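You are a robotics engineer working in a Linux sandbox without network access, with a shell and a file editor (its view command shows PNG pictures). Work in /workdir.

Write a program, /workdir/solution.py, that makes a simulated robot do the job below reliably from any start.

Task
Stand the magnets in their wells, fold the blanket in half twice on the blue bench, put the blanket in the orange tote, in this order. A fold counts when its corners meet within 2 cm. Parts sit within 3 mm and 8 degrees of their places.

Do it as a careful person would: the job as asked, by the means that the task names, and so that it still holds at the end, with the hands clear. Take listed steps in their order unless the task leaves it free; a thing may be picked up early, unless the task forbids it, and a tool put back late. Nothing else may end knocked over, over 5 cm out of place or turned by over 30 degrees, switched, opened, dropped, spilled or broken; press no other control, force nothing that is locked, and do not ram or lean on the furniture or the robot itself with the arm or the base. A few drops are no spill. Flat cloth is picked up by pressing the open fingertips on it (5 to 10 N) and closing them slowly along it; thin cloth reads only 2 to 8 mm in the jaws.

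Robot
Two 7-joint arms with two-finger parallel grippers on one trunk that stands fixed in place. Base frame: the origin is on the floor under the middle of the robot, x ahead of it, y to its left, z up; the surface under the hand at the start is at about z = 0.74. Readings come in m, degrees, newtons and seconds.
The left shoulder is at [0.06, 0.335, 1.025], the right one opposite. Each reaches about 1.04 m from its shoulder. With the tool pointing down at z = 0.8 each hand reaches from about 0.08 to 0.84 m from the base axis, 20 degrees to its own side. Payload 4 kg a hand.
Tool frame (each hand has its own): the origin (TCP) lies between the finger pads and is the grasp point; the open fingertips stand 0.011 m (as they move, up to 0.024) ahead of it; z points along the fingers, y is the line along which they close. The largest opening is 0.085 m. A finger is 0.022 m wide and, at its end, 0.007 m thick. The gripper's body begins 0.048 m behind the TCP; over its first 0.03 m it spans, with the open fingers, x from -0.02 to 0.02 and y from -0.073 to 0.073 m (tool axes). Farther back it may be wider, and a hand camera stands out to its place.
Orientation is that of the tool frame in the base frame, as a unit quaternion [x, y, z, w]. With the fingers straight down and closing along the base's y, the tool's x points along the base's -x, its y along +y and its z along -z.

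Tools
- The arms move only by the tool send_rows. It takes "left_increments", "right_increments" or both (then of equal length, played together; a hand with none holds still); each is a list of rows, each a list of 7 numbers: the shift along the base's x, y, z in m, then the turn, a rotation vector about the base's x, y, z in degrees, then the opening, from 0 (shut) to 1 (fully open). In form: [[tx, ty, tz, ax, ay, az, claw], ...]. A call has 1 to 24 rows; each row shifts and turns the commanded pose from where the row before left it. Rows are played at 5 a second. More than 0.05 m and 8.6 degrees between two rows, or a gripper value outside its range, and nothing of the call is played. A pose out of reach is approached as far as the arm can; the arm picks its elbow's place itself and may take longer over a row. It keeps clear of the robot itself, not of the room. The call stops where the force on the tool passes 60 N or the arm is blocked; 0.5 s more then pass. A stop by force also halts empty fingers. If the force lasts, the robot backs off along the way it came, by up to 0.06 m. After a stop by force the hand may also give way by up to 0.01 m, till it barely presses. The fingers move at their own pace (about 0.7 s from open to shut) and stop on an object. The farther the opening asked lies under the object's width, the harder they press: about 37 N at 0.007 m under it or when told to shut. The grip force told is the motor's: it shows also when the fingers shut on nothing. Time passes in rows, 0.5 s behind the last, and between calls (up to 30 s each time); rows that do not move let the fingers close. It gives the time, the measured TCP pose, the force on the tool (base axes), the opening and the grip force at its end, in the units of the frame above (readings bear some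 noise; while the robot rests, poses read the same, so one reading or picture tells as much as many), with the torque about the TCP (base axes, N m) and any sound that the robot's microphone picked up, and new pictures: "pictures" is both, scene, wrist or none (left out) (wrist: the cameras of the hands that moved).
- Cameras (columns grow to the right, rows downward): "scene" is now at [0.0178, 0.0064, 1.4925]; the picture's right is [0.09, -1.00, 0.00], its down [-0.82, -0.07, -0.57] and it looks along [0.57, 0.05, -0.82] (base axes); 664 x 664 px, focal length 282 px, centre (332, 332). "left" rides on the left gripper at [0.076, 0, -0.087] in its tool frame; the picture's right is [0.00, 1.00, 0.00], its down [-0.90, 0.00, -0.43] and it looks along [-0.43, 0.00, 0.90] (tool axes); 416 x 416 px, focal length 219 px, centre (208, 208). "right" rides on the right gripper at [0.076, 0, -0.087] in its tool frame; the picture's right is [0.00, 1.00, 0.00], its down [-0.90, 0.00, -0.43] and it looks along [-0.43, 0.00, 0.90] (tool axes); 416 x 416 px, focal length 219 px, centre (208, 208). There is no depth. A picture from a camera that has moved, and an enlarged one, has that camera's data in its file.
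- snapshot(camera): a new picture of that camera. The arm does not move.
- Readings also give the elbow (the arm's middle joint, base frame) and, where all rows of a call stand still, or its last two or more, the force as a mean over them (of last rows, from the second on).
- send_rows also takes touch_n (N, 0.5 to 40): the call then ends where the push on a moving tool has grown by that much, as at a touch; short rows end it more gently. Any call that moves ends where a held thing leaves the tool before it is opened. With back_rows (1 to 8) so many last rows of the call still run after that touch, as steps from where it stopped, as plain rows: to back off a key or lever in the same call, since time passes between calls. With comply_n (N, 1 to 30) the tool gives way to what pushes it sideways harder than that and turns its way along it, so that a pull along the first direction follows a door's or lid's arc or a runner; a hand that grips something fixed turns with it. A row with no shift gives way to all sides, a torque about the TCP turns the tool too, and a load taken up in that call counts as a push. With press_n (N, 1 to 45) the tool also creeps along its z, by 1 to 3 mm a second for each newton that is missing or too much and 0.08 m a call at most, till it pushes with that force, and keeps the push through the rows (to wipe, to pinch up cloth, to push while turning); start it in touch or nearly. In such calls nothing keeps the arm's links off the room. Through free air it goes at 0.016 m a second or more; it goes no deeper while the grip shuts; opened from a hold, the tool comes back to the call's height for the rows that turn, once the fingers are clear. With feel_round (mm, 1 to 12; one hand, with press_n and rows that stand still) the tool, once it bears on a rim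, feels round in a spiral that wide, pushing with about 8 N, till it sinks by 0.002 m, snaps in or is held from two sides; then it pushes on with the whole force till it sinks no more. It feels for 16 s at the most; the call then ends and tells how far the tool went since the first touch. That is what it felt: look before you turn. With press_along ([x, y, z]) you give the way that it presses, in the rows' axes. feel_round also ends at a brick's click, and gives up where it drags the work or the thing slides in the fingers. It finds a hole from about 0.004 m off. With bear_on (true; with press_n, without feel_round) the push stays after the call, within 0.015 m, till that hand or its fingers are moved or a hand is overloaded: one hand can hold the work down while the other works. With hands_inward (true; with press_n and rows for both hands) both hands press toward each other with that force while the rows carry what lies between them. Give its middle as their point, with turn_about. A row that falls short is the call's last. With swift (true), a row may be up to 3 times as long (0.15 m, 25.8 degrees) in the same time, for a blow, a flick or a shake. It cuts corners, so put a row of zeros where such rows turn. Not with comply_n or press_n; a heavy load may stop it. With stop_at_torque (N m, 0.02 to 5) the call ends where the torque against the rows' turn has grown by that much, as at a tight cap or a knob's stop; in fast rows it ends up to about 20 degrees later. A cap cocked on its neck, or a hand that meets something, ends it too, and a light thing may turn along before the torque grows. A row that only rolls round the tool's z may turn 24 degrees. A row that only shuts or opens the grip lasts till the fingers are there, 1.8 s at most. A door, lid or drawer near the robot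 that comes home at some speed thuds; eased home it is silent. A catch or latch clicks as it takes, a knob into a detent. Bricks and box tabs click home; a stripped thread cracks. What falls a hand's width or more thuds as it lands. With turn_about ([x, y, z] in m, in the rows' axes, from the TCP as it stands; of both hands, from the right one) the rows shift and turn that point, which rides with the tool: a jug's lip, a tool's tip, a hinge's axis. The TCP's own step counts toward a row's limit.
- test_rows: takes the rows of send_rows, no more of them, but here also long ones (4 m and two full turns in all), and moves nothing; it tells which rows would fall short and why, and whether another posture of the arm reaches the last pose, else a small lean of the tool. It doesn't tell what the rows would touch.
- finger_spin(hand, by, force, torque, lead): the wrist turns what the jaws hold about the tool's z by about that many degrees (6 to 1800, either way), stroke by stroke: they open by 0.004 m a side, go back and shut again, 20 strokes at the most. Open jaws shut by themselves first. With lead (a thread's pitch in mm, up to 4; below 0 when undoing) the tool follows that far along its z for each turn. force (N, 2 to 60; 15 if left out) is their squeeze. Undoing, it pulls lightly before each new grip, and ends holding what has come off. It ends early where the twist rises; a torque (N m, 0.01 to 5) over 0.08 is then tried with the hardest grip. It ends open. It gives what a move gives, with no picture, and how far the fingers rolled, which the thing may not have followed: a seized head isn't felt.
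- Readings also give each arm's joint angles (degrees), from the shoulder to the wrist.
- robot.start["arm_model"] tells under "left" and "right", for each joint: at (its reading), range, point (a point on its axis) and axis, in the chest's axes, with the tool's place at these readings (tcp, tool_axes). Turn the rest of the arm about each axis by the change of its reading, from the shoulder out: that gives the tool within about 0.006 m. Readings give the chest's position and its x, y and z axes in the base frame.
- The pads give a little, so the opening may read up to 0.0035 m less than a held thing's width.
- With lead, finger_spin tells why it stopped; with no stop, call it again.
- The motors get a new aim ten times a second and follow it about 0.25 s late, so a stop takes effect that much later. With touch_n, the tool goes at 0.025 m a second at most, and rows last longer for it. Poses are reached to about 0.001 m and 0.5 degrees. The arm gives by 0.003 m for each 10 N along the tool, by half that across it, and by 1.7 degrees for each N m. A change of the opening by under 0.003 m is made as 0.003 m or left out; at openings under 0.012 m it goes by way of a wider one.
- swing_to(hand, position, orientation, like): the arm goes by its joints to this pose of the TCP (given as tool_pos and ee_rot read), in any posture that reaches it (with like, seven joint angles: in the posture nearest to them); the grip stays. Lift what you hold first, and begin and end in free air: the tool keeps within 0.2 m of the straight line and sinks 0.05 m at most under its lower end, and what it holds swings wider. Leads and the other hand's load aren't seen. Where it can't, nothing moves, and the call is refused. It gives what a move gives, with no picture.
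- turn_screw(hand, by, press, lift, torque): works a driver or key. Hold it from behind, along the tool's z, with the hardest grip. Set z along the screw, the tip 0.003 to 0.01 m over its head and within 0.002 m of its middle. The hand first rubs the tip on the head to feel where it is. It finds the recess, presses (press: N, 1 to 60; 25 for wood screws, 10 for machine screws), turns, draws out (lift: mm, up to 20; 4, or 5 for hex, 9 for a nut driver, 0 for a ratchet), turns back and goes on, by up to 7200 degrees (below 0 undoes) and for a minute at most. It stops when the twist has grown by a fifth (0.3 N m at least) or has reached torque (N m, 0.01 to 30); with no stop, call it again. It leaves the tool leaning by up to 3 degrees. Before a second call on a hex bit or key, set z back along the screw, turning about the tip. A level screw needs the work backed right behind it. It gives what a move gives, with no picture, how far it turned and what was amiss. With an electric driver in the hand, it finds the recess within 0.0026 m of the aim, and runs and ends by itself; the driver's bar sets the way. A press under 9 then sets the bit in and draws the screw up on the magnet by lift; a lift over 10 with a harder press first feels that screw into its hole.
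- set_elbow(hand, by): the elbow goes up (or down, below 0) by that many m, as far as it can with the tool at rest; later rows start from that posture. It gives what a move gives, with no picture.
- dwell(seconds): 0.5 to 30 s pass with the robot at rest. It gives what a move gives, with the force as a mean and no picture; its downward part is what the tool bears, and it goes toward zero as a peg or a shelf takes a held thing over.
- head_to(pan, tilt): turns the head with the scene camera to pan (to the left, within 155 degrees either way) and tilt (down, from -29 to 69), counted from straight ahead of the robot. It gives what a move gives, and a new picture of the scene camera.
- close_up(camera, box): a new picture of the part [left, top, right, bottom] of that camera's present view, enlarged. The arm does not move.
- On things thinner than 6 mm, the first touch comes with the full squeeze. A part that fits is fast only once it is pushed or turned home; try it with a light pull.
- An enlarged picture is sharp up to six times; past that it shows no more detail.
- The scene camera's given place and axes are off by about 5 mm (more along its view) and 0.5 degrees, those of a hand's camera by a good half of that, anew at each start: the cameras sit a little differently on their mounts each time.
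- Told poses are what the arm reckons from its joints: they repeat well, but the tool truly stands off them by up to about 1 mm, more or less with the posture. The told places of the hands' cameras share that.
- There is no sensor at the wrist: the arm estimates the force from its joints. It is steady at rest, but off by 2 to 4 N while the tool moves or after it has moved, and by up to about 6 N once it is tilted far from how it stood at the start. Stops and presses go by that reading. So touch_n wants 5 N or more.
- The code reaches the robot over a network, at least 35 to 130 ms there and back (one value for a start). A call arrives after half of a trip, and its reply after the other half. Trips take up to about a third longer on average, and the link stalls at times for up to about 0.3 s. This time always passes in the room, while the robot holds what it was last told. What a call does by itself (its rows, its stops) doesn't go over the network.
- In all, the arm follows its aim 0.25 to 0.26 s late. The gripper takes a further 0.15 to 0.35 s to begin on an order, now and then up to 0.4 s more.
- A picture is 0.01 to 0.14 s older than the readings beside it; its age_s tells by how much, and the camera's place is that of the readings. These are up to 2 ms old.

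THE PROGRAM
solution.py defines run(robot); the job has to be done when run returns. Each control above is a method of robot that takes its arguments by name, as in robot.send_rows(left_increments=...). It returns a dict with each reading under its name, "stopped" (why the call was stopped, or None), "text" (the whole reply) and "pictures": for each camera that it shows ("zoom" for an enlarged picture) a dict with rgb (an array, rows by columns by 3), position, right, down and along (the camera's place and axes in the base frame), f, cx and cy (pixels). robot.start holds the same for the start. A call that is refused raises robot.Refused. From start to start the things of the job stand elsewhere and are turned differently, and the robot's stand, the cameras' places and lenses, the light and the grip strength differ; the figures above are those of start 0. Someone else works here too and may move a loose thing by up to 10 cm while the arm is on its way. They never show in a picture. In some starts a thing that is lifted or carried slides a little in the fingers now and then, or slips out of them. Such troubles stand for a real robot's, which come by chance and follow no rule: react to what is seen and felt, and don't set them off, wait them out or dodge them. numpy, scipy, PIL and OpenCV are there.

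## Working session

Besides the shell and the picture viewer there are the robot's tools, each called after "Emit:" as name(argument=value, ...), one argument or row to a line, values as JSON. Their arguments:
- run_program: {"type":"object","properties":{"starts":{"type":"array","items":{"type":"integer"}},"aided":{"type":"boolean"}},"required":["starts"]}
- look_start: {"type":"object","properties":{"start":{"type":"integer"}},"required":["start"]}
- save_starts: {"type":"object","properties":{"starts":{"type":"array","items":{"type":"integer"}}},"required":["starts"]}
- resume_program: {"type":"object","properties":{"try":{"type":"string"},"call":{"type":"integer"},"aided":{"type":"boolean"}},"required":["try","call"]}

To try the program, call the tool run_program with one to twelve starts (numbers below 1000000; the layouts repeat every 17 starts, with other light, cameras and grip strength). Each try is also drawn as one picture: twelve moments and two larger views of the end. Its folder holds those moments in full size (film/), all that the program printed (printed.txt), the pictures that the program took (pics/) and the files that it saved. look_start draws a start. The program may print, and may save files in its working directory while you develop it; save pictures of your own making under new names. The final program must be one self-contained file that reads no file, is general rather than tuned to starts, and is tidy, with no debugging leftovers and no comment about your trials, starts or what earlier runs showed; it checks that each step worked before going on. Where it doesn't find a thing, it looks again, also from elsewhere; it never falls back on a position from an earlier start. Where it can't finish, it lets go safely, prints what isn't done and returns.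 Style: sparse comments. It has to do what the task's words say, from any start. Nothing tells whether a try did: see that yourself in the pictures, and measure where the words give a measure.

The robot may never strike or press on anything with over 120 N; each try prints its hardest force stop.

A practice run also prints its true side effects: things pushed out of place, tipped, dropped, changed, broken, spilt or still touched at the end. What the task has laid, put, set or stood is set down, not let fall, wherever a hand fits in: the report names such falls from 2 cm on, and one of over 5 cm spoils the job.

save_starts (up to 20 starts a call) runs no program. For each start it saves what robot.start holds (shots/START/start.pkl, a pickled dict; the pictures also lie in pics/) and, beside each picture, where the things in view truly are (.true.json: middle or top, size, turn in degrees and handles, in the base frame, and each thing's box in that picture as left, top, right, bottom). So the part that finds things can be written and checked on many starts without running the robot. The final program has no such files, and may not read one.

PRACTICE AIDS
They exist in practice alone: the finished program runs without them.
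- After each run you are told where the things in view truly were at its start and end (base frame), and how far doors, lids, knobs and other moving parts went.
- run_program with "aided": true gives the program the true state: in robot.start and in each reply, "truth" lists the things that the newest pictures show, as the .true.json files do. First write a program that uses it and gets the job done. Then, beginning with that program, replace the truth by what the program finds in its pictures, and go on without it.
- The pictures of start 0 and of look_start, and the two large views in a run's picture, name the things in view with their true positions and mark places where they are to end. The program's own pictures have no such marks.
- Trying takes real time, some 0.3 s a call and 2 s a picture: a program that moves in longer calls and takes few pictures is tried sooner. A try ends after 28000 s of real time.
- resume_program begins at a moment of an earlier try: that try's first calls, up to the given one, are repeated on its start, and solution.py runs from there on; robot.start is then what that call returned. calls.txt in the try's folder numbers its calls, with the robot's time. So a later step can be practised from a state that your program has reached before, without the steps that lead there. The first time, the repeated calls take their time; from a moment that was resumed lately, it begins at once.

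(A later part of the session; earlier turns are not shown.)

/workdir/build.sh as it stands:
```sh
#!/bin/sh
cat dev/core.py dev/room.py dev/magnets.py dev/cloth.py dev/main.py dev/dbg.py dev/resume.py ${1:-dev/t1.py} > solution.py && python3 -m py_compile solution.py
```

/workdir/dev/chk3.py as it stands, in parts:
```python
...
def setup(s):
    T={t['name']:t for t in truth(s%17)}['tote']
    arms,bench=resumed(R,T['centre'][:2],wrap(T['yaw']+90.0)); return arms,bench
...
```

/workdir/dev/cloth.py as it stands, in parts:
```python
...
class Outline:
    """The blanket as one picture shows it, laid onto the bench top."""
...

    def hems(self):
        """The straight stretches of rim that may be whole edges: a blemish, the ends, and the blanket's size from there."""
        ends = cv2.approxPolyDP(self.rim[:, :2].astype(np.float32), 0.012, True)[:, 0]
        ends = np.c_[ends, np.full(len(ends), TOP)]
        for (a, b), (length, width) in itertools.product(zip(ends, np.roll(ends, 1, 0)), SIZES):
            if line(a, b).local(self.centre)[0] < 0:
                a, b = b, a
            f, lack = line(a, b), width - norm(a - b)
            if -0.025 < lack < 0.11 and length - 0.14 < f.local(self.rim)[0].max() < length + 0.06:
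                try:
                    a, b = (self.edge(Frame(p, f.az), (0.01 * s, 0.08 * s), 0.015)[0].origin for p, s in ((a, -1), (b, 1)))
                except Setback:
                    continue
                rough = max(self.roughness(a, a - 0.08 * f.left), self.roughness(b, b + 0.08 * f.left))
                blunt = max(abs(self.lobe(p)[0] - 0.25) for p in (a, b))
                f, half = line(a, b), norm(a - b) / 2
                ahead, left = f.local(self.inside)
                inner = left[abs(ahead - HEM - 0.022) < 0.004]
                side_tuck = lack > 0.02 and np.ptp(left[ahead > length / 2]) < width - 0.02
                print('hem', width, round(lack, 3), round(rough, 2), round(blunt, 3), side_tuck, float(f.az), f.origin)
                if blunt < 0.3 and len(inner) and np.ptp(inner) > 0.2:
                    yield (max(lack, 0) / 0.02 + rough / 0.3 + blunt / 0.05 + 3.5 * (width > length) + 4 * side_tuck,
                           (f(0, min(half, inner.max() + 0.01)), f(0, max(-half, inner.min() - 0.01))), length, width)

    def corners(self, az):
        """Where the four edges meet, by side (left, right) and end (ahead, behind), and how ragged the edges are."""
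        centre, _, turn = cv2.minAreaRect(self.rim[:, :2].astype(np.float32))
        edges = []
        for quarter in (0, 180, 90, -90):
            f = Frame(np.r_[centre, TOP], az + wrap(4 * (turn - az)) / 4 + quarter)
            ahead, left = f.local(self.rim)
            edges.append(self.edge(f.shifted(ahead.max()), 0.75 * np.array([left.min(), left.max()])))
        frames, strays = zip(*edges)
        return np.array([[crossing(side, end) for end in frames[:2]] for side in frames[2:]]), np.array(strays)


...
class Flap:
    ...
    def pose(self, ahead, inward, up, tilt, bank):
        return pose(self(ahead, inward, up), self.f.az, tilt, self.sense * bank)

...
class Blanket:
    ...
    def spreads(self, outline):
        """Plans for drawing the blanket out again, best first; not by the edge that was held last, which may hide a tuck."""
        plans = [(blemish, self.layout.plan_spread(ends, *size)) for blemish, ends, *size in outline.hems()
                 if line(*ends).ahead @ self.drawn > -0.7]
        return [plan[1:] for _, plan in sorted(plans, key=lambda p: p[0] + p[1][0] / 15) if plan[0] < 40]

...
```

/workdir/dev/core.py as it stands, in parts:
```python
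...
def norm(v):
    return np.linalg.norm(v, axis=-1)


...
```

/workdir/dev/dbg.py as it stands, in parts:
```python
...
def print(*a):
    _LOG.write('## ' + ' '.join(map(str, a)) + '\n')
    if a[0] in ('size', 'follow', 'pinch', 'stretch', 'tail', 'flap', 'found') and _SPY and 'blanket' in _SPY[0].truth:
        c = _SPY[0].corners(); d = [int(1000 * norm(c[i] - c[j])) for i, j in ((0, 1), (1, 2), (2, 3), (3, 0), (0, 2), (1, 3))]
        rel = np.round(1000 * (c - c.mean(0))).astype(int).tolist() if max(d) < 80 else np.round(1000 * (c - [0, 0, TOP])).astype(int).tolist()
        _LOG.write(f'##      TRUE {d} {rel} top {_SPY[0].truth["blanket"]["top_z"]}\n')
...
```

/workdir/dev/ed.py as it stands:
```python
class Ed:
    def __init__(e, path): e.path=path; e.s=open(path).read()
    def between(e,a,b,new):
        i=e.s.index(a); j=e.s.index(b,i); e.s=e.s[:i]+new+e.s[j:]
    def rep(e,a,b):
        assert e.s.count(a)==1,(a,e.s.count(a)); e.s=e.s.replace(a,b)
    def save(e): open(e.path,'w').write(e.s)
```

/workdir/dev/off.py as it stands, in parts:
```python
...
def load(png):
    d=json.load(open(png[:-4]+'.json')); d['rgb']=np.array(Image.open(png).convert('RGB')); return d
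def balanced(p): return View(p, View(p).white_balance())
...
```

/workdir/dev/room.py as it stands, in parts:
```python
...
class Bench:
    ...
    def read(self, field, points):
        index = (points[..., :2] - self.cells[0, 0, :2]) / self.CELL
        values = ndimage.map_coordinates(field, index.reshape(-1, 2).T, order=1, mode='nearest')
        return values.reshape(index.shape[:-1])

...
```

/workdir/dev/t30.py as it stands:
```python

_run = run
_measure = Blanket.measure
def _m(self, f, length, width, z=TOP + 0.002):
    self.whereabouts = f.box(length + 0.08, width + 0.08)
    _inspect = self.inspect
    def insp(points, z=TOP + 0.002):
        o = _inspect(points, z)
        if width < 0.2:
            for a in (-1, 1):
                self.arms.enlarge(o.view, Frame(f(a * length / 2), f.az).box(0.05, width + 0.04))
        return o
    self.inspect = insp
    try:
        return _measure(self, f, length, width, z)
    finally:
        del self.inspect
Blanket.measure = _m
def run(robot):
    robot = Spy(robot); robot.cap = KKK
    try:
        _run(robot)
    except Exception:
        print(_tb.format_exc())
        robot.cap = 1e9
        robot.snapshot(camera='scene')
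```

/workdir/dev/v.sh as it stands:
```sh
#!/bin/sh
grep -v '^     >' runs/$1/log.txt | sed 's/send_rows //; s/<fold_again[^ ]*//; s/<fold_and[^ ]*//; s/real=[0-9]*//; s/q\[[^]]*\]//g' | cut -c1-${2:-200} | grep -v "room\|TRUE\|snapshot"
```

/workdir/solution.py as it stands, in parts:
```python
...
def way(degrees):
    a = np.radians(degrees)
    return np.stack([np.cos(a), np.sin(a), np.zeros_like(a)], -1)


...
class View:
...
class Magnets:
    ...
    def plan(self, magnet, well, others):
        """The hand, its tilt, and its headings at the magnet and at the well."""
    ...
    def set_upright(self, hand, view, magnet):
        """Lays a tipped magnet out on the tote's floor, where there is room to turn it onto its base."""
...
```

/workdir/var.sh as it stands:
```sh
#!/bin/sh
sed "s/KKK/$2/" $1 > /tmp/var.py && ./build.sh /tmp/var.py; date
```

```bash
cd /workdir && python3 - <<'E'
import re,glob
import numpy as np
for d in sorted(glob.glob('runs/0[68][2678]_start*')):
    try: L=open(d+'/log.txt').read().split('\n')
    except: continue
    out=[];c=None;prev=None;g=None;hems=[]
    for i,l in enumerate(L):
        if l.startswith('     c '): c=np.array(eval(l[7:l.index(']]')+2]))
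        if l.startswith('## found'): hems=[]
        if l.startswith('## hem'): hems.append(l)
        if 'gather<spread' in l and g is None:
            m=re.findall(r'\| [lr] \[([^\]]*)\]',l); g=[np.array([float(v) for v in x.split()]) for x in m]
            mid=(g[0]+g[1])/2
            def dist(h):
                o=np.array([float(v) for v in re.findall(r'\[([^\]]*)\]',h)[-1].split()]); return np.linalg.norm(o[:2]-mid[:2])
            h=min(hems,key=dist).split() if hems else None
            prev=f'{"S" if h[2]=="0.355" else "L"} lack{int(1000*float(h[3]))} r{h[4]} b{h[5]} {h[6][0]}' if h else '?'
        if l.startswith('## STAGE spread') or l.startswith('## STAGE rough'):
            D=[int(1000*np.linalg.norm(c[a]-c[b]))-n for a,b,n in ((0,1,355),(2,3,355),(1,2,475),(3,0,475))] if c is not None else None
            out.append((prev if 'spread' in l else 'ROUGH')+f' -> {D}'); g=None
        if l.startswith('## SETBACK'): g=None
        if l.startswith('## STAGE flat'): out.append('FLAT'); break
    if out: print(d[5:], ' | '.join(out))
E
```

```text
066_start1 ROUGH -> [-47, -42, -152, -38] | S lack51 r1.27 b0.016 8 -> [-4, -6, -7, -15] | S lack8 r0.1 b0.032 - -> [-13, 0, -35, -9] | L lack14 r0.24 b0.049 9 -> [-6, -24, -4, -21] | L lack13 r0.07 b0.043 - -> [-74, -47, -1, -4]
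066_start12 ROUGH -> [-13, -2, -4, -19] | L lack8 r0.07 b0.047 - -> [-3, -11, -21, -2] | L lack8 r0.02 b0.03 - -> [-69, -72, -6, -2] | L lack5 r0.03 b0.021 0 -> [-116, -94, -6, -14]
066_start13 ROUGH -> [-30, -165, -175, -40] | S lack40 r0.85 b0.043 - -> [-41, 1, -9, -10]
066_start14 ROUGH -> [-3, -44, -140, -79] | S lack-10 r0.02 b0.075 - -> [-1, -18, -123, -71] | S lack8 r0.24 b0.027 - -> [-9, -1, -4, -34]
066_start15 ROUGH -> [-38, -18, -16, -70] | S lack45 r1.2 b0.017 8 -> [-16, 1, -21, -5]
066_start2 ROUGH -> [-31, -85, -38, -111] | S lack40 r0.43 b0.06 8 -> [-53, -13, -67, -3]
066_start3 ROUGH -> [-40, -45, -164, -16]
066_start4 ROUGH -> [-9, -25, -15, -4] | S lack15 r0.39 b0.028 - -> [-18, -13, -20, -55] | S lack16 r0.22 b0.053 - -> [0, -22, -46, -10] | S lack6 r0.08 b0.028 3 -> [-7, -9, -31, -61]
066_start5 ROUGH -> [-68, -37, -63, -274] | S lack53 r0.36 b0.027 8 -> [-62, 0, -34, -3] | S lack7 r0.01 b0.051 - -> [-28, -2, -70, -52] | L lack35 r0.68 b0.023 - -> [-51, -20, -23, -34]
066_start7 ROUGH -> [-177, -5, -185, -86]
066_start9 ROUGH -> [-65, -103, -11, -183] | S lack68 r0.81 b0.022 - -> [-82, 0, -11, -11] | S lack7 r0.15 b0.028 6 -> [-2, -13, -31, -5] | S lack8 r0.38 b0.043 - -> [-2, 1, -51, -50]
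067_start34 ROUGH -> [-37, -48, -185, -20]
067_start39 ROUGH -> [-44, -25, -18, -199] | S lack44 r1.34 b0.015 8 -> [-13, 0, -7, -17] | FLAT
067_start43 ROUGH -> [-93, -108, -15, -5] | S lack59 r0.06 b0.021 - -> [-72, -110, -26, -35] | S lack44 r0.78 b0.046 - -> [-71, -115, -9, -3] | L lack8 r0.14 b0.03 - -> [-15, -2, -8, -1] | FLAT
067_start46 ROUGH -> [-119, -33, -164, -44] | S lack40 r0.69 b0.019 9 -> [-3, -14, -3, -41] | FLAT
067_start48 ROUGH -> [0, -18, -45, -157] | S lack6 r0.4 b0.017 8 -> [-4, -1, -4, -8] | FLAT
068_start51 ROUGH -> [-158, -20, -108, -129] | ROUGH -> [-62, -58, -56, -152] | S lack70 r0.7 b0.078 - -> [-22, -261, -20, -24] | ROUGH -> [-45, -36, -195, -37] | S lack46 r0.63 b0.034 8 -> [0, -29, -53, -9]
068_start52 ROUGH -> [-95, -91, -175, -78] | ROUGH -> [-75, -104, -17, -156] | ROUGH -> [-7, -88, -5, -28] | L lack8 r0.1 b0.024 - -> [-38, -75, -18, -6] | S lack44 r0.2 b0.037 8 -> [-64, -80, -6, -7]
068_start53 ROUGH -> [-29, -127, -12, -10] | S lack40 r1.06 b0.013 8 -> [-1, -4, -2, -6] | FLAT
068_start54 ROUGH -> [-166, -13, -91, -120] | ROUGH -> [-21, -48, -34, -162] | ROUGH -> [-14, -24, -25, -119]
068_start55 ROUGH -> [-72, -63, -142, -270]
068_start56 ROUGH -> [-56, -59, -9, -5] | S lack42 r1.12 b0.019 8 -> [-11, -3, -6, -8] | FLAT
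068_start58 ROUGH -> [-160, -42, -25, -88] | S lack55 r1.4 b0.023 - -> [-1, -18, -12, -13] | S lack2 r0.03 b0.022 - -> [-6, -2, -42, -68] | L lack41 r0.29 b0.034 - -> [-61, -33, -8, -56] | L lack13 r0.16 b0.029 - -> [-8, -3, -14, -4] | FLAT
068_start60 ROUGH -> [-35, -164, -114, -168] | S lack49 r0.97 b0.008 - -> [-53, -116, -49, -3] | S lack66 r0.05 b0.054 1 -> [-142, -114, -12, -33] | L lack3 r1.0 b0.021 - -> [-101, -110, -9, -2] | L lack9 r0.02 b0.045 - -> [-7, -5, -4, -2] | FLAT
068_start63 ROUGH -> [-65, -52, -122, -20] | S lack46 r0.95 b0.041 8 -> [-5, -9, -15, -2] | FLAT
068_start65 ROUGH -> [-52, -28, -34, -193] | S lack43 r1.15 b0.03 8 -> [-7, 1, -3, -71] | L lack10 r0.06 b0.038 8 -> [-42, -70, -10, -3] | S lack38 r0.06 b0.034 8 -> [-53, -68, -36, -4] | L lack11 r0.51 b0.028 - -> [-9, -2, -4, -9] | FLAT
068_start66 ROUGH -> [-39, -13, -82, -143] | S lack38 r1.36 b0.004 8 -> [-16, -1, -6, -5] | FLAT
082_start68 ROUGH -> [-33, -10, -7, -39] | ROUGH -> [-162, -39, -66, -236] | S lack88 r0.98 b0.162 T -> [-89, -42, -16, -31] | ROUGH -> [-51, -11, -92, -255]
082_start69 ROUGH -> [-192, -44, -93, -80] | S lack20 r0.77 b0.027 T -> [-8, -23, -5, -22] | FLAT
082_start70 ROUGH -> [-50, -89, -49, -35] | S lack40 r1.07 b0.03 F -> [-65, -71, -19, -65] | L lack8 r0.67 b0.017 F -> [-105, -119, -19, 1] | L lack8 r0.0 b0.036 F -> [-50, -69, -11, -12] | L lack5 r0.08 b0.022 F -> [-114, -112, -8, -2] | L lack10 r0.04 b0.054 F -> [-4, -10, -8, -7] | FLAT
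082_start71 ROUGH -> [-32, -28, -65, -45] | L lack38 r0.26 b0.04 F -> [1, -6, -75, -70] | S lack5 r0.1 b0.012 F -> [-6, -2, -7, 0] | FLAT
082_start73 ROUGH -> [-47, -70, -52, -123] | L lack65 r0.02 b0.03 F -> [-7, -8, -113, -99] | S lack7 r0.28 b0.032 F -> [-11, 0, -9, -40] | FLAT
082_start74 ROUGH -> [-85, -145, -14, -12] | ROUGH -> [-109, -70, -13, -17] | S lack31 r1.07 b0.055 F -> [-3, -68, -5, -21] | ROUGH -> [-46, -3, -79, -250]
082_start75 ROUGH -> [-145, -37, -212, -167] | S lack54 r0.11 b0.046 T -> [-212, -28, -70, -17] | ROUGH -> [-64, -85, -218, -135] | S lack76 r0.99 b0.026 T -> [-46, 0, -41, -9] | S lack6 r0.11 b0.037 F -> [-11, -18, -13, -15] | FLAT
082_start77 ROUGH -> [-62, -160, -61, -107] | S lack62 r0.1 b0.197 T -> [-53, -7, -51, -48] | FLAT
082_start80 ROUGH -> [-23, -77, -118, -70] | S lack37 r1.67 b0.041 F -> [-3, -19, -5, -24] | L lack10 r0.3 b0.023 F -> [-3, -54, -11, -4] | S lack47 r0.02 b0.041 F -> [-4, -6, -6, -61] | FLAT
082_start82 ROUGH -> [-38, -13, -42, -160] | S lack39 r1.06 b0.009 F -> [-68, -1, -41, -3] | FLAT
082_start83 ROUGH -> [-218, -41, -196, -87] | ROUGH -> [-77, -28, -20, -250] | S lack43 r0.36 b0.096 T -> [-71, 2, -43, -67] | S lack1 r0.25 b0.022 F -> [-53, 0, -102, -63] | L lack34 r0.12 b0.02 T -> [-29, -51, -25, -75] | ROUGH -> [-12, -6, -98, -72] | FLAT
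```

```bash
cd /workdir && python3 - <<'E'
exec(open('dev/ed.py').read())
e=Ed('dev/cloth.py')
e.rep('''    def hems(self):
        """The straight stretches of rim that may be whole edges: a blemish, the ends, and the blanket's size from there."""
''','''    def hems(self, drawn):
        """The straight stretches of rim that may be whole edges: a blemish, the ends, and the blanket's size from there.

        A side that is tucked in is most likely the one that was drawn; the end there is given clear of the tuck.
        """
''')
e.between("                if blunt < 0.3 and len(inner)", "    def corners(self, az)", '''                if blunt < 0.3 and len(inner) and np.ptp(inner) > 0.2:
                    lefts = np.array([min(half, inner.max() + 0.01), max(-half, inner.min() - 0.01)])
                    if side_tuck and rough < 0.4 and lack < 0.085 and abs(f.left @ drawn) > 0.7:
                        lefts[int(f.left @ drawn < 0)] -= math.copysign(lack - 0.005, f.left @ drawn)
                        side_tuck = False
                    yield (max(lack, 0) / 0.025 + rough / 0.3 + blunt / 0.05 + 3.5 * (width > length) + 5 * side_tuck,
                           f(0, lefts[:, None]), length, width)

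''')
e.rep("in outline.hems()", "in outline.hems(self.drawn)")
e.save()
E
cat > /tmp/c.py <<'E'
exec(open('/workdir/dev/chk3.py').read().split("if __name__")[0])
for f,s in (('082_start70/pics/183_left',2),('082_start70/pics/209_left',2)):
    arms,bench=setup(s); b=Blanket(arms,bench,0.0275); print('==',f); b.drawn=way(0)
    o=Outline(balanced(load('runs/'+f+'.png')),bench,bench.tote(0,0.4))
    for p in b.spreads(o): print(p[0])
# magnets: tipped at the wall
arms,bench=setup(16); m=Magnets(arms,bench.tote); m.divider=-0.12
p=load('runs/082_start84/pics/101_right.png'); v=View(p,1.0)
class Stop(Exception): pass
def g(hand,q,w=0): print(hand,q,w); raise Stop
m.grasp=g
try: m.set_upright('right',v,np.array([0.511,-0.1647,0.773]))
except Stop: pass
print(m.plan(np.array([0.6,-0.43,0.769]),np.array([0.374,-0.26,0.751])))
m.blocked.append(pose([0.6,-0.43,0.76],15,0)); print(m.plan(np.array([0.6,-0.43,0.769]),np.array([0.374,-0.26,0.751])))
E
python3 /tmp/c.py 2>&1 | grep -v '^rough' | cut -c1-200; ./var.sh dev/t30.py 560; python3 -m pyflakes solution.py 2>/dev/null | head
```

```text
== 082_start70/pics/183_left
hem 0.475 0.007 0.0 0.029 False -1.201188674207529 [0.487 0.349 0.74 ]
spreading [14.6, 13.0, 12.6]
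hem 0.355 0.073 0.04 0.032 True 88.39274700930645 [0.626 0.109 0.74 ]
spreading [10.5, 30.7, 130.9, 205.7, 7.4, 26.1]
hem 0.475 -0.005 0.05 0.005 False -179.98608425869293 [0.768 0.346 0.74 ]
hem 0.355 0.077 0.05 0.015 True -90.05089027736024 [0.631 0.585 0.74 ]
spreading [1040.0, 1154.8, 1039.3]
{'left': array([  0.674,   0.138,   0.74 , 358.393,   0.   ,   0.   ]), 'right': array([  0.512,   0.142,   0.74 , 358.393,  20.   ,   0.   ])}
{'left': array([ 0.521,  0.556,  0.74 , 88.799, 20.   ,  0.   ]), 'right': array([ 0.513,  0.14 ,  0.74 , 88.799, 10.   ,  0.   ])}
== 082_start70/pics/209_left
hem 0.475 0.008 0.04 0.036 False 0.6021150436641847 [0.477 0.33  0.74 ]
spreading [14.4, 13.0, 12.3]
hem 0.355 0.068 0.16 0.028 True 88.91947226837578 [0.624 0.092 0.74 ]
spreading [10.5, 29.0, 126.8, 196.7, 7.3, 24.8]
hem 0.475 -0.004 0.22 0.015 False -179.5611355076237 [0.767 0.328 0.74 ]
hem 0.355 0.07 0.14 0.029 True -89.76767051766112 [0.618 0.565 0.74 ]
spreading [828.8, 935.1, 826.7]
{'left': array([  0.678,   0.121,   0.74 , 358.919,   0.   ,   0.   ]), 'right': array([  0.507,   0.125,   0.74 , 358.919,  20.   ,   0.   ])}
{'left': array([ 0.505,  0.537,  0.74 , 90.602, 10.   ,  0.   ]), 'right': array([ 0.51 ,  0.123,  0.74 , 90.602, 10.   ,  0.   ])}
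upright 4.100433743474886 1 [ 0.514 -0.166  0.755] [-0.445  0.895 -0.   ] [  0.524  -0.186   0.748 116.439   0.      0.   ] [ 0.53  -0.229  0.748 75.     0.     0.   ]
right [  0.524  -0.186   0.748 116.439   0.      0.   ] 0.034
plan (0.14834107871305735, 'right', -15, 345.0, 0.0)
('right', -15, 345.0, 0.0)
plan (0.14834107871305735, 'right', -15, 345.0, 0.0)
('right', -15, 345.0, 0.0)
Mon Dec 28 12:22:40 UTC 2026
```

Emit:
run_program(
  starts=[85,86,87,88,89,90,91,92,94,97,99,100],
  aided=true,
)

```text
start 85: the program ran to its end; ended at 565 s after 255 calls; force stops 0; side effects: none; picture: runs/090_start85/film.png
truly, at the start (base frame, m): magnet middle [0.465, -0.28, 0.757], turned -68.0 degrees; magnet middle [0.524, -0.27, 0.757], turned -90.0 degrees; magnet middle [0.585, -0.274, 0.757], turned -85.0 degrees; magnet middle [0.642, -0.288, 0.757], turned -78.0 degrees; magnet middle [0.853, -0.201, 0.757], turned 141.0 degrees; blanket middle [0.613, 0.373, 0.76], its own corners [[0.459, 0.328, 0.741], [0.579, 0.301, 0.741], [0.656, 0.431, 0.741], [0.667, 0.32, 0.741]], 25% lying open; orange tote top [0.648, -0.115, 0.744], turned -90.0 degrees; tote middle [0.62, -0.115, 0.756], turned -90.0 degrees; small wire spool middle [0.55, -0.478, 0.769], turned -90.0 degrees; spool washer middle [0.66, -0.435, 0.745], turned -90.0 degrees
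truly, at the end (base frame, m): magnet middle [0.476, -0.072, 0.761], turned -82.0 degrees; magnet middle [0.475, -0.027, 0.761], turned -104.0 degrees; magnet middle [0.475, -0.203, 0.761], turned 177.0 degrees; magnet middle [0.476, -0.16, 0.761], turned 111.0 degrees; magnet middle [0.476, -0.116, 0.761], turned -144.0 degrees; blanket middle [0.689, 0.246, 0.742], its own corners [[0.455, 0.068, 0.741], [0.457, 0.42, 0.741], [0.928, 0.422, 0.741], [0.864, 0.08, 0.741]], 96% lying open; blue bench top [0.725, 0.384, 0.74], turned 90.0 degrees; orange tote top [0.649, -0.115, 0.744], turned -90.0 degrees; firebrick liner middle [0.74, 0.624, 0.803], turned -90.0 degrees; tote middle [0.621, -0.115, 0.756], turned -90.0 degrees; firebrick liner middle [0.74, 0.676, 0.803], turned -90.0 degrees; liner comb middle [0.74, 0.65, 0.752], turned -90.0 degrees; flue top middle [0.6, 0.647, 0.75], turned -90.0 degrees; fire grate middle [0.48, 0.65, 0.752], turned 0.0 degrees

start 86: the program ran to its end; ended at 562 s after 250 calls; force stops 0; side effects: none; picture: runs/090_start86/film.png
truly, at the start (base frame, m): magnet middle [0.575, -0.423, 0.757], turned 58.0 degrees; magnet middle [0.352, -0.42, 0.757], turned 84.0 degrees; magnet middle [0.464, -0.437, 0.757], turned -59.0 degrees; magnet middle [0.646, -0.452, 0.757], turned -143.0 degrees; magnet middle [0.78, -0.303, 0.757], turned -150.0 degrees; blanket middle [0.621, 0.149, 0.76], its own corners [[0.463, 0.176, 0.741], [0.582, 0.106, 0.741], [0.682, 0.225, 0.746], [0.626, 0.101, 0.741]], 23% lying open; blue bench top [0.625, 0.234, 0.74], turned 90.0 degrees; orange tote top [0.547, -0.265, 0.744], turned -90.0 degrees; small wire spool middle [0.45, -0.628, 0.769], turned -90.0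 degrees; spool washer middle [0.56, -0.585, 0.745], turned -90.0 degrees; brake disc middle [0.56, -0.66, 0.745], turned -90.0 degrees; tote middle [0.52, -0.265, 0.756], turned -90.0 degrees; brake spring middle [0.61, -0.725, 0.75], turned -90.0 degrees
truly, at the end (base frame, m): magnet middle [0.375, -0.221, 0.761], turned 73.0 degrees; magnet middle [0.375, -0.178, 0.761], turned 99.0 degrees; magnet middle [0.375, -0.353, 0.761], turned -80.0 degrees; magnet middle [0.374, -0.265, 0.761], turned -102.0 degrees; magnet middle [0.375, -0.31, 0.761], turned -60.0 degrees; blanket middle [0.556, -0.26, 0.749], its own corners [[0.434, -0.19, 0.75], [0.44, -0.17, 0.746], [0.444, -0.167, 0.745], [0.432, -0.214, 0.758]], 27% lying open; blue bench top [0.625, 0.234, 0.74], turned 90.0 degrees; orange tote top [0.547, -0.265, 0.744], turned -90.0 degrees; tote middle [0.52, -0.265, 0.756], turned -90.0 degrees; spool washer middle [0.56, -0.585, 0.745], turned -90.0 degrees; firebrick liner middle [0.64, 0.526, 0.803], turned -90.0 degrees; firebrick liner middle [0.64, 0.474, 0.803], turned -90.0 degrees; small wire spool middle [0.45, -0.628, 0.769], turned -90.0 degrees; brake disc middle [0.56, -0.66, 0.745], turned -90.0 degrees; flue top middle [0.5, 0.497, 0.75], turned -90.0 degrees; liner comb middle [0.64, 0.5, 0.752], turned -90.0 degrees

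start 87: the program ran to its end; ended at 478 s after 198 calls; force stops 0; side effects: none; picture: runs/090_start87/film.png
truly, at the start (base frame, m): magnet middle [0.494, -0.23, 0.757], turned -92.0 degrees; magnet middle [0.55, -0.253, 0.757], turned 2.0 degrees; magnet middle [0.622, -0.236, 0.757], turned -80.0 degrees; magnet middle [0.886, -0.148, 0.757], turned -121.0 degrees; magnet middle [0.778, -0.253, 0.757], turned -119.0 degrees; blanket middle [0.64, 0.321, 0.765], its own corners [[0.501, 0.353, 0.741], [0.606, 0.287, 0.741], [0.72, 0.382, 0.741], [0.679, 0.27, 0.756]], 19% lying open; blue bench top [0.725, 0.434, 0.74], turned 90.0 degrees; orange tote top [0.648, -0.065, 0.744], turned -90.0 degrees; tote middle [0.62, -0.065, 0.756], turned -90.0 degrees; small wire spool middle [0.55, -0.428, 0.769], turned -90.0 degrees; spool washer middle [0.66, -0.385, 0.745], turned -90.0 degrees; brake disc middle [0.66, -0.46, 0.745], turned -90.0 degrees
truly, at the end (base frame, m): magnet middle [0.475, 0.026, 0.761], turned -108.0 degrees; magnet middle [0.473, -0.106, 0.761], turned -12.0 degrees; magnet middle [0.474, -0.018, 0.761], turned -95.0 degrees; magnet middle [0.472, -0.152, 0.761], turned -46.0 degrees; magnet middle [0.474, -0.062, 0.761], turned -119.0 degrees; blanket middle [0.652, -0.062, 0.748], its own corners [[0.543, 0.02, 0.745], [0.532, 0.011, 0.751], [0.536, 0.022, 0.75], [0.542, 0.021, 0.747]], 26% lying open; blue bench top [0.725, 0.434, 0.74], turned 90.0 degrees; orange tote top [0.647, -0.064, 0.744], turned -90.0 degrees; fire grate middle [0.48, 0.7, 0.752], turned 0.0 degrees; small wire spool middle [0.55, -0.428, 0.769], turned -90.0 degrees; spool washer middle [0.66, -0.385, 0.745], turned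 -90.0 degrees; flue top middle [0.6, 0.697, 0.75], turned -90.0 degrees; brake disc middle [0.66, -0.46, 0.745], turned -90.0 degrees; tote middle [0.619, -0.064, 0.756], turned -90.0 degrees; firebrick liner middle [0.74, 0.674, 0.803], turned -90.0 degrees; firebrick liner middle [0.74, 0.726, 0.803], turned -90.0 degrees

start 88: the program ran to its end; ended at 565 s after 244 calls; force stops 0; side effects: spark blanket is still touched; picture: runs/090_start88/film.png
truly, at the start (base frame, m): magnet middle [0.471, -0.334, 0.757], turned -115.0 degrees; magnet middle [0.526, -0.323, 0.757], turned -81.0 degrees; magnet middle [0.625, -0.342, 0.757], turned -108.0 degrees; magnet middle [0.689, -0.344, 0.757], turned -30.0 degrees; magnet middle [0.783, -0.338, 0.757], turned -167.0 degrees; blanket middle [0.68, 0.36, 0.762], its own corners [[0.526, 0.327, 0.741], [0.646, 0.288, 0.741], [0.743, 0.435, 0.741], [0.685, 0.331, 0.774]], 24% lying open; blue bench top [0.725, 0.334, 0.74], turned 90.0 degrees; orange tote top [0.648, -0.165, 0.744], turned -90.0 degrees; small wire spool middle [0.55, -0.528, 0.769], turned -90.0 degrees; spool washer middle [0.66, -0.485, 0.745], turned -90.0 degrees; tote middle [0.62, -0.165, 0.756], turned -90.0 degrees; brake disc middle [0.66, -0.56, 0.745], turned -90.0 degrees; brake spring middle [0.71, -0.625, 0.75], turned -90.0 degrees
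truly, at the end (base frame, m): magnet middle [0.475, -0.121, 0.761], turned -130.0 degrees; magnet middle [0.474, -0.075, 0.761], turned -81.0 degrees; magnet middle [0.475, -0.165, 0.761], turned -109.0 degrees; magnet middle [0.475, -0.207, 0.761], turned -28.0 degrees; magnet middle [0.475, -0.252, 0.761], turned 9.0 degrees; blanket middle [0.652, -0.137, 0.755], its own corners [[0.563, -0.06, 0.766], [0.532, -0.067, 0.745], [0.532, -0.066, 0.747], [0.538, -0.055, 0.746]], 23% lying open; blue bench top [0.725, 0.334, 0.74], turned 90.0 degrees; orange tote top [0.648, -0.163, 0.744], turned -90.0 degrees; tote middle [0.621, -0.163, 0.756], turned -90.0 degrees; spool washer middle [0.66, -0.485, 0.745], turned -90.0 degrees; fire grate middle [0.48, 0.6, 0.752], turned 0.0 degrees; small wire spool middle [0.55, -0.528, 0.769], turned -90.0 degrees; flue top middle [0.6, 0.597, 0.75], turned -90.0 degrees; brake disc middle [0.66, -0.56, 0.745], turned -90.0 degrees; firebrick liner middle [0.74, 0.574, 0.803], turned -90.0 degrees; firebrick liner middle [0.74, 0.626, 0.803], turned -90.0 degrees

start 89: the program ran to its end; ended at 564 s after 243 calls; force stops 1, the hardest at 88 N; side effects: none; picture: runs/090_start89/film.png
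truly, at the start (base frame, m): magnet middle [0.118, -0.632, 0.757], turned -135.0 degrees; magnet middle [0.089, -0.683, 0.757], turned 15.0 degrees; magnet middle [0.174, -0.711, 0.757], turned -128.0 degrees; magnet middle [0.056, -0.618, 0.757], turned 143.0 degrees; magnet middle [0.293, -0.823, 0.757], turned 54.0 degrees; blanket middle [0.622, -0.399, 0.764], its own corners [[0.52, -0.291, 0.741], [0.562, -0.413, 0.741], [0.712, -0.373, 0.751], [0.617, -0.429, 0.775]], 20% lying open; blue bench top [0.749, -0.347, 0.74], turned 45.0 degrees; orange tote top [0.341, -0.645, 0.744], turned -135.0 degrees; small wire spool middle [0.015, -0.833, 0.769], turned -135.0 degrees; spool washer middle [0.124, -0.88, 0.745], turned -135.0 degrees; tote middle [0.322, -0.626, 0.756], turned -135.0 degrees; brake disc middle [0.071, -0.933, 0.745], turned -135.0 degrees
truly, at the end (base frame, m): magnet middle [0.282, -0.461, 0.761], turned -61.0 degrees; magnet middle [0.157, -0.585, 0.761], turned 61.0 degrees; magnet middle [0.219, -0.523, 0.761], turned -98.0 degrees; magnet middle [0.188, -0.554, 0.761], turned -173.0 degrees; magnet middle [0.25, -0.491, 0.761], turned 24.0 degrees; blanket middle [0.619, -0.336, 0.742], its own corners [[0.913, -0.295, 0.749], [0.66, -0.055, 0.757], [0.33, -0.385, 0.742], [0.566, -0.607, 0.741]], 96% lying open; blue bench top [0.749, -0.347, 0.74], turned 45.0 degrees; orange tote top [0.341, -0.645, 0.744], turned -135.0 degrees; fire grate middle [0.764, 0.014, 0.752], turned -45.0 degrees

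start 90: the program ran to its end; ended at 164 s after 77 calls; force stops 0; side effects: none; picture: runs/090_start90/film.png
truly, at the start (base frame, m): magnet middle [0.425, -0.43, 0.757], turned -90.0 degrees; magnet middle [0.477, -0.434, 0.757], turned -71.0 degrees; magnet middle [0.64, -0.44, 0.757], turned 102.0 degrees; magnet middle [0.377, -0.431, 0.757], turned 89.0 degrees; magnet middle [0.888, -0.389, 0.757], turned -118.0 degrees; blanket middle [0.578, 0.116, 0.764], its own corners [[0.439, 0.112, 0.741], [0.537, 0.081, 0.741], [0.62, 0.202, 0.741], [0.702, 0.179, 0.768]], 20% lying open; blue bench top [0.675, 0.234, 0.74], turned 90.0 degrees; orange tote top [0.598, -0.265, 0.744], turned -90.0 degrees; tote middle [0.57, -0.265, 0.756], turned -90.0 degrees; small wire spool middle [0.5, -0.628, 0.769], turned -90.0 degrees; spool washer middle [0.61, -0.585, 0.745], turned -90.0 degrees; brake disc middle [0.61, -0.66, 0.745], turned -90.0 degrees
truly, at the end (base frame, m): magnet middle [0.424, -0.173, 0.761], turned -105.0 degrees; magnet middle [0.424, -0.261, 0.761], turned -56.0 degrees; magnet middle [0.423, -0.306, 0.761], turned 147.0 degrees; magnet middle [0.425, -0.217, 0.761], turned 103.0 degrees; magnet middle [0.423, -0.349, 0.761], turned 152.0 degrees; blanket middle [0.578, 0.116, 0.764], its own corners [[0.439, 0.112, 0.741], [0.537, 0.081, 0.741], [0.62, 0.202, 0.741], [0.702, 0.179, 0.768]], 20% lying open; blue bench top [0.675, 0.234, 0.74], turned 90.0 degrees; orange tote top [0.597, -0.263, 0.744], turned -90.0 degrees; small wire spool middle [0.5, -0.628, 0.769], turned -90.0 degrees; firebrick liner middle [0.69, 0.474, 0.803], turned -90.0 degrees; spool washer middle [0.61, -0.585, 0.745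], turned -90.0 degrees; firebrick liner middle [0.69, 0.526, 0.803], turned -90.0 degrees; brake disc middle [0.61, -0.66, 0.745], turned -90.0 degrees; flue top middle [0.55, 0.497, 0.75], turned -90.0 degrees; fire grate middle [0.43, 0.5, 0.752], turned 0.0 degrees; liner comb middle [0.69, 0.5, 0.752], turned -90.0 degrees

start 91: the program ran to its end; ended at 529 s after 227 calls; force stops 0; side effects: none; picture: runs/090_start91/film.png
truly, at the start (base frame, m): magnet middle [0.456, -0.239, 0.757], turned -86.0 degrees; magnet middle [0.549, -0.24, 0.757], turned -95.0 degrees; magnet middle [0.609, -0.226, 0.757], turned -97.0 degrees; magnet middle [0.67, -0.221, 0.757], turned 63.0 degrees; magnet middle [0.821, -0.234, 0.757], turned -64.0 degrees; blanket middle [0.614, 0.404, 0.763], its own corners [[0.464, 0.393, 0.741], [0.587, 0.348, 0.741], [0.677, 0.475, 0.741], [0.613, 0.394, 0.769]], 24% lying open; orange tote top [0.647, -0.065, 0.744], turned -90.0 degrees; tote middle [0.62, -0.065, 0.756], turned -90.0 degrees; small wire spool middle [0.55, -0.428, 0.769], turned -90.0 degrees; spool washer middle [0.66, -0.385, 0.745], turned -90.0 degrees; brake disc middle [0.66, -0.46, 0.745], turned -90.0 degrees; brake spring middle [0.71, -0.525, 0.75], turned -90.0 degrees
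truly, at the end (base frame, m): magnet middle [0.473, -0.065, 0.761], turned -117.0 degrees; magnet middle [0.475, -0.109, 0.761], turned -110.0 degrees; magnet middle [0.474, -0.021, 0.761], turned -112.0 degrees; magnet middle [0.475, 0.023, 0.761], turned 47.0 degrees; magnet middle [0.474, -0.152, 0.761], turned 83.0 degrees; blanket middle [0.663, -0.07, 0.75], its own corners [[0.545, 0.023, 0.746], [0.55, -0.072, 0.762], [0.558, 0.014, 0.755], [0.548, 0.014, 0.75]], 27% lying open; blue bench top [0.725, 0.434, 0.74], turned 90.0 degrees; orange tote top [0.647, -0.065, 0.744], turned -90.0 degrees; fire grate middle [0.48, 0.7, 0.752], turned 0.0 degrees; small wire spool middle [0.55, -0.428, 0.769], turned -90.0 degrees; spool washer middle [0.66, -0.385, 0.745], turned -90.0 degrees; flue top middle [0.6, 0.697, 0.75], turned -90.0 degrees; brake disc middle [0.66, -0.46, 0.745], turned -90.0 degrees; tote middle [0.62, -0.065, 0.756], turned -90.0 degrees; firebrick liner middle [0.74, 0.674, 0.803], turned -90.0 degrees; firebrick liner middle [0.74, 0.726, 0.803], turned -90.0 degrees

start 92: the program ran to its end; ended at 561 s after 229 calls; force stops 0; side effects: spark blanket is still touched; picture: runs/090_start92/film.png
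truly, at the start (base frame, m): magnet middle [0.383, -0.619, 0.757], turned -81.0 degrees; magnet middle [0.45, -0.63, 0.757], turned -93.0 degrees; magnet middle [0.521, -0.64, 0.757], turned -110.0 degrees; magnet middle [0.626, -0.649, 0.757], turned 128.0 degrees; magnet middle [0.79, -0.635, 0.757], turned 82.0 degrees; blanket middle [0.647, -0.032, 0.764], its own corners [[0.502, -0.005, 0.741], [0.597, -0.083, 0.741], [0.716, 0.001, 0.743], [0.658, -0.046, 0.776]], 22% lying open; orange tote top [0.548, -0.465, 0.744], turned -90.0 degrees; tote middle [0.52, -0.465, 0.756], turned -90.0 degrees; spool washer middle [0.56, -0.785, 0.745], turned -90.0 degrees; small wire spool middle [0.45, -0.828, 0.769], turned -90.0 degrees; brake disc middle [0.56, -0.86, 0.745], turned -90.0 degrees; fire grate middle [0.38, 0.3, 0.752], turned 0.0 degrees; flue top middle [0.5, 0.297, 0.75], turned -90.0 degrees
truly, at the end (base frame, m): magnet middle [0.374, -0.375, 0.761], turned -22.0 degrees; magnet middle [0.373, -0.551, 0.761], turned 40.0 degrees; magnet middle [0.374, -0.42, 0.761], turned -65.0 degrees; magnet middle [0.373, -0.463, 0.761], turned 68.0 degrees; magnet middle [0.372, -0.507, 0.761], turned 7.0 degrees; blanket middle [0.545, -0.461, 0.752], its own corners [[0.443, -0.36, 0.747], [0.432, -0.388, 0.748], [0.441, -0.364, 0.755], [0.437, -0.37, 0.747]], 25% lying open; blue bench top [0.625, 0.034, 0.74], turned 90.0 degrees; orange tote top [0.546, -0.464, 0.744], turned -90.0 degrees; tote middle [0.519, -0.464, 0.756], turned -90.0 degrees; spool washer middle [0.56, -0.785, 0.745], turned -90.0 degrees; firebrick liner middle [0.64, 0.326, 0.803], turned -90.0 degrees; firebrick liner middle [0.64, 0.274, 0.803], turned -90.0 degrees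; flue top middle [0.504, 0.3, 0.75], turned -89.0 degrees; brake disc middle [0.56, -0.86, 0.745], turned -90.0 degrees; liner comb middle [0.64, 0.3, 0.752], turned -90.0 degrees; burner foot plate middle [0.525, 0.475, 0.746], turned -90.0 degrees

start 94: the program ran to its end; ended at 561 s after 238 calls; force stops 0; side effects: spark blanket is still touched; picture: runs/090_start94/film.png
truly, at the start (base frame, m): magnet middle [0.514, -0.681, 0.757], turned -70.0 degrees; magnet middle [0.336, -0.682, 0.757], turned 54.0 degrees; magnet middle [0.782, -0.639, 0.757], turned -75.0 degrees; magnet middle [0.451, -0.679, 0.757], turned 142.0 degrees; magnet middle [0.698, -0.604, 0.757], turned -121.0 degrees; blanket middle [0.542, -0.132, 0.761], its own corners [[0.39, -0.113, 0.741], [0.503, -0.157, 0.741], [0.607, -0.084, 0.741], [0.527, -0.178, 0.744]], 23% lying open; blue bench top [0.575, -0.016, 0.74], turned 90.0 degrees; orange tote top [0.498, -0.515, 0.744], turned -90.0 degrees; tote middle [0.47, -0.515, 0.756], turned -90.0 degrees; fire grate middle [0.33, 0.25, 0.752], turned 0.0 degrees; flue top middle [0.45, 0.247, 0.75], turned -90.0 degrees; firebrick liner middle [0.59, 0.224, 0.803], turned -90.0 degrees; firebrick liner middle [0.59, 0.276, 0.803], turned -90.0 degrees; liner comb middle [0.59, 0.25, 0.752], turned -90.0 degrees
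truly, at the end (base frame, m): magnet middle [0.325, -0.512, 0.761], turned 4.0 degrees; magnet middle [0.324, -0.556, 0.761], turned 100.0 degrees; magnet middle [0.323, -0.6, 0.761], turned 41.0 degrees; magnet middle [0.326, -0.424, 0.761], turned -174.0 degrees; magnet middle [0.324, -0.468, 0.761], turned 18.0 degrees; blanket middle [0.566, -0.111, 0.749], its own corners [[0.692, 0.103, 0.796], [0.798, -0.231, 0.776], [0.389, -0.343, 0.741], [0.297, -0.001, 0.741]], 90% lying open; blue bench top [0.575, -0.016, 0.74], turned 90.0 degrees; orange tote top [0.497, -0.513, 0.744], turned -90.0 degrees; firebrick liner middle [0.59, 0.224, 0.803], turned -90.0 degrees; liner comb middle [0.59, 0.25, 0.752], turned -90.0 degrees; firebrick liner middle [0.59, 0.276, 0.803], turned -90.0 degrees; flue top middle [0.45, 0.247, 0.75], turned -90.0 degrees; leaflet middle [0.774, 0.425, 0.873], turned -90.0 degrees; fire grate middle [0.33, 0.25, 0.752], turned 0.0 degrees; burner foot plate middle [0.475, 0.425, 0.746], turned -90.0 degrees

start 97: the program ran to its end; ended at 562 s after 222 calls; force stops 0; side effects: spark blanket is still touched; picture: runs/090_start97/film.png
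truly, at the start (base frame, m): magnet middle [0.352, -0.437, 0.757], turned 57.0 degrees; magnet middle [0.507, -0.418, 0.757], turned -75.0 degrees; magnet middle [0.617, -0.434, 0.757], turned 1.0 degrees; magnet middle [0.558, -0.445, 0.757], turned -91.0 degrees; magnet middle [0.72, -0.42, 0.757], turned 174.0 degrees; blanket middle [0.614, 0.114, 0.763], its own corners [[0.463, 0.073, 0.741], [0.595, 0.067, 0.741], [0.648, 0.197, 0.744], [0.634, 0.077, 0.761]], 21% lying open; blue bench top [0.625, 0.234, 0.74], turned 90.0 degrees; orange tote top [0.547, -0.265, 0.744], turned -90.0 degrees; tote middle [0.52, -0.265, 0.756], turned -90.0 degrees; small wire spool middle [0.45, -0.628, 0.769], turned -90.0 degrees; spool washer middle [0.56, -0.585, 0.745], turned -90.0 degrees; brake disc middle [0.56, -0.66, 0.745], turned -90.0 degrees
truly, at the end (base frame, m): magnet middle [0.375, -0.311, 0.761], turned 71.0 degrees; magnet middle [0.373, -0.224, 0.761], turned -74.0 degrees; magnet middle [0.374, -0.267, 0.761], turned -28.0 degrees; magnet middle [0.375, -0.356, 0.761], turned -75.0 degrees; magnet middle [0.373, -0.179, 0.761], turned -80.0 degrees; blanket middle [0.336, 0.222, 0.998], its own corners [[0.395, 0.382, 1.193], [0.312, 0.104, 1.159], [0.281, 0.072, 0.759], [0.389, 0.358, 0.769]], 8% lying open; blue bench top [0.625, 0.234, 0.74], turned 90.0 degrees; orange tote top [0.547, -0.266, 0.744], turned -90.0 degrees

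start 99: the program ran to its end; ended at 560 s after 223 calls; force stops 0; side effects: spark blanket is still touched; picture: runs/090_start99/film.png
truly, at the start (base frame, m): magnet middle [0.446, -0.398, 0.757], turned -44.0 degrees; magnet middle [0.526, -0.384, 0.757], turned -37.0 degrees; magnet middle [0.61, -0.38, 0.757], turned -103.0 degrees; magnet middle [0.666, -0.382, 0.757], turned -92.0 degrees; magnet middle [0.776, -0.392, 0.757], turned -81.0 degrees; blanket middle [0.66, 0.293, 0.762], its own corners [[0.518, 0.248, 0.741], [0.635, 0.244, 0.741], [0.69, 0.373, 0.743], [0.679, 0.256, 0.757]], 22% lying open; orange tote top [0.648, -0.215, 0.744], turned -90.0 degrees; tote middle [0.62, -0.215, 0.756], turned -90.0 degrees; small wire spool middle [0.55, -0.578, 0.769], turned -90.0 degrees; spool washer middle [0.66, -0.535, 0.745], turned -90.0 degrees; brake disc middle [0.66, -0.61, 0.745], turned -90.0 degrees
truly, at the end (base frame, m): magnet middle [0.474, -0.259, 0.761], turned -28.0 degrees; magnet middle [0.474, -0.17, 0.761], turned -38.0 degrees; magnet middle [0.475, -0.126, 0.761], turned -102.0 degrees; magnet middle [0.475, -0.302, 0.761], turned -97.0 degrees; magnet middle [0.474, -0.214, 0.761], turned -82.0 degrees; blanket middle [0.715, 0.343, 0.831], its own corners [[0.755, 0.473, 0.86], [0.766, 0.457, 0.875], [0.645, 0.196, 0.743], [0.613, 0.14, 0.741]], 20% lying open; blue bench top [0.725, 0.284, 0.74], turned 90.0 degrees; orange tote top [0.647, -0.214, 0.744], turned -90.0 degrees; firebrick liner middle [0.74, 0.524, 0.803], turned -90.0 degrees; firebrick liner middle [0.74, 0.576, 0.803], turned -90.0 degrees; liner comb middle [0.74, 0.55, 0.752], turned -90.0 degrees; flue top middle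 [0.6, 0.547, 0.75], turned -90.0 degrees; tote middle [0.62, -0.214, 0.756], turned -90.0 degrees; small wire spool middle [0.55, -0.578, 0.769], turned -90.0 degrees; fire grate middle [0.48, 0.55, 0.752], turned 0.0 degrees; spool washer middle [0.66, -0.535, 0.745], turned -90.0 degrees

start 100: the program ran to its end; ended at 449 s after 190 calls; force stops 0; side effects: none; picture: runs/090_start100/film.png
truly, at the start (base frame, m): magnet middle [0.505, -0.431, 0.757], turned -141.0 degrees; magnet middle [0.909, -0.353, 0.757], turned -84.0 degrees; magnet middle [0.585, -0.427, 0.757], turned -69.0 degrees; magnet middle [0.679, -0.433, 0.757], turned -93.0 degrees; magnet middle [0.749, -0.461, 0.757], turned -172.0 degrees; blanket middle [0.625, 0.162, 0.761], its own corners [[0.487, 0.107, 0.741], [0.625, 0.114, 0.741], [0.644, 0.267, 0.752], [0.639, 0.113, 0.741]], 22% lying open; blue bench top [0.725, 0.234, 0.74], turned 90.0 degrees; orange tote top [0.647, -0.265, 0.744], turned -90.0 degrees; tote middle [0.62, -0.265, 0.756], turned -90.0 degrees; small wire spool middle [0.55, -0.628, 0.769], turned -90.0 degrees; spool washer middle [0.66, -0.585, 0.745], turned -90.0 degrees; brake disc middle [0.66, -0.66, 0.745], turned -90.0 degrees
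truly, at the end (base frame, m): magnet middle [0.474, -0.219, 0.761], turned -126.0 degrees; magnet middle [0.474, -0.35, 0.761], turned -174.0 degrees; magnet middle [0.475, -0.175, 0.761], turned -54.0 degrees; magnet middle [0.474, -0.263, 0.761], turned -78.0 degrees; magnet middle [0.474, -0.306, 0.761], turned -157.0 degrees; blanket middle [0.649, -0.256, 0.749], its own corners [[0.536, -0.16, 0.745], [0.525, -0.201, 0.75], [0.53, -0.19, 0.748], [0.534, -0.172, 0.747]], 27% lying open; blue bench top [0.725, 0.234, 0.74], turned 90.0 degrees; orange tote top [0.647, -0.264, 0.744], turned -90.0 degrees; fire grate middle [0.48, 0.5, 0.752], turned 0.0 degrees; tote middle [0.62, -0.264, 0.756], turned -90.0 degrees; flue top middle [0.6, 0.497, 0.75], turned -90.0 degrees; firebrick liner middle [0.74, 0.526, 0.803], turned -90.0 degrees; firebrick liner middle [0.74, 0.474, 0.803], turned -90.0 degrees; burner foot plate middle [0.625, 0.675, 0.746], turned -90.0 degrees; liner comb middle [0.74, 0.5, 0.752], turned -90.0 degrees; small wire spool middle [0.55, -0.628, 0.769], turned -90.0 degrees
```

```bash
cd /workdir; for s in 85 86 87 88 89 90 91 92 94 97 99 100; do echo "== $s (layout $((s%17)))"; grep -E '^## (STAGE|SETBACK|setback|Not done|Trace)' runs/090_start$s/log.txt | sed 's/^## //; s/STAGE //' | awk '{printf "%s; ", $0} END {print ""}' | cut -c1-900; done; cat dev/tr.py
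```

```text
== 85 (layout 0)
setback the magnet slipped out; setback something is in the way of the fingers; setback something is in the way of the fingers; setback something is in the way of the fingers; setback something is in the way of the fingers; setback something is in the way of the fingers; setback a hand did not get to its place; magnets 394.1; rough 511.1; spread 552.6; flat 557.5; Traceback (most recent call last):; 
== 86 (layout 1)
setback a hand did not get to its place; setback a hand did not get to its place; magnets 238.3; rough 352.8; spread 388.6; spread 427.0; flat 438.4; half 470.0; quarter 518.3; Traceback (most recent call last):; 
== 87 (layout 2)
magnets 154.8; rough 254.0; spread 289.1; spread 339.4; flat 343.1; half 377.7; quarter 428.1; done 473.6; 
== 88 (layout 3)
setback a hand did not get to its place; magnets 216.5; rough 384.2; spread 421.2; flat 425.5; half 456.5; quarter 517.3; Traceback (most recent call last):; 
== 89 (layout 4)
magnets 170.9; SETBACK the blanket slipped out 259.8; SETBACK a hand did not get to its place 270.9; SETBACK a hand did not get to its place 273.2; SETBACK a hand did not get to its place 275.3; SETBACK a hand did not get to its place 277.3; SETBACK a hand did not get to its place 279.6; SETBACK a hand did not get to its place 281.6; SETBACK a hand did not get to its place 283.7; SETBACK a hand did not get to its place 285.7; SETBACK a hand did not get to its place 287.5; SETBACK could not get hold of an edge 287.5; rough 520.2; spread 558.6; Traceback (most recent call last):; 
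== 90 (layout 5)
Not done: the magnets, the folds and the blanket in the tote; not every well has its magnet.; 
== 91 (layout 6)
setback a hand did not get to its place; setback the magnet slipped out; magnets 209.1; rough 343.0; spread 383.0; flat 386.9; half 420.6; quarter 480.2; done 524.3; 
== 92 (layout 7)
setback a hand did not get to its place; setback the magnet slipped out; magnets 195.3; rough 386.2; spread 428.3; flat 433.0; half 466.8; quarter 519.0; Traceback (most recent call last):; 
== 94 (layout 9)
setback missed the magnet; setback a hand did not get to its place; magnets 243.7; rough 529.6; Traceback (most recent call last):; 
== 97 (layout 12)
magnets 149.3; rough 379.6; spread 424.5; spread 461.9; spread 497.6; spread 537.3; Traceback (most recent call last):; 
== 99 (layout 14)
setback missed the magnet; magnets 164.7; rough 281.1; spread 319.2; SETBACK the arms would meet 323.9; SETBACK the arms would meet 330.0; spread 374.7; spread 415.3; SETBACK the blanket slipped out 543.9; Traceback (most recent call last):; 
== 100 (layout 15)
magnets 160.1; rough 259.1; SETBACK the arms would meet 262.4; SETBACK the arms would meet 268.4; spread 308.9; flat 313.6; half 347.5; quarter 397.8; done 444.0; 
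import re,sys,glob,numpy as np
np.set_printoptions(linewidth=200)
def trace(d, first='STAGE half'):
    L=open(d+'/log.txt').read().split('\n')
    idx=[i for i,l in enumerate(L) if first in l]
    if not idx: return []
    out=[];who=None
    for l in L[idx[-1]:]:
        m=re.match(r'\[(\d+)\] (\w+) (\S+) t=(\S+)',l)
        if m: who=(int(m[1]),m[3],m[4])
        m=re.match(r'\s+c (\[\[.*\]\]) open',l)
        if m: out.append((who,np.array(eval(m[1]))*1000-[0,0,740]))
    return out
if __name__=='__main__':
  for s in sys.argv[2:]:
    T=trace('runs/%s_start%s'%(sys.argv[1],s)); print('==',s)
    c=T[0][1]; r=[0,3] if c[0,1]<c[1,1] else [1,2]; l=[1,2] if r==[0,3] else [0,3]
    if c[r[0],2]+c[l[0],2]>c[r[1],2]+c[l[1],2]: r=r[::-1]; l=l[::-1]
    f=lambda v:'%4d%4d%4d'%tuple(np.round(v))
    for who,c in T:
        print('%3d %-28s lowL%s | upL-lowL%s | upR-lowR%s | lowR-lowL%s | max %d'%(who[0],who[1][:28],f(c[l[0]]),f(c[l[1]]-c[l[0]]),f(c[r[1]]-c[r[0]]),f(c[r[0]]-c[l[0]]),max(np.linalg.norm(a-b) for a in c for b in c)))
```

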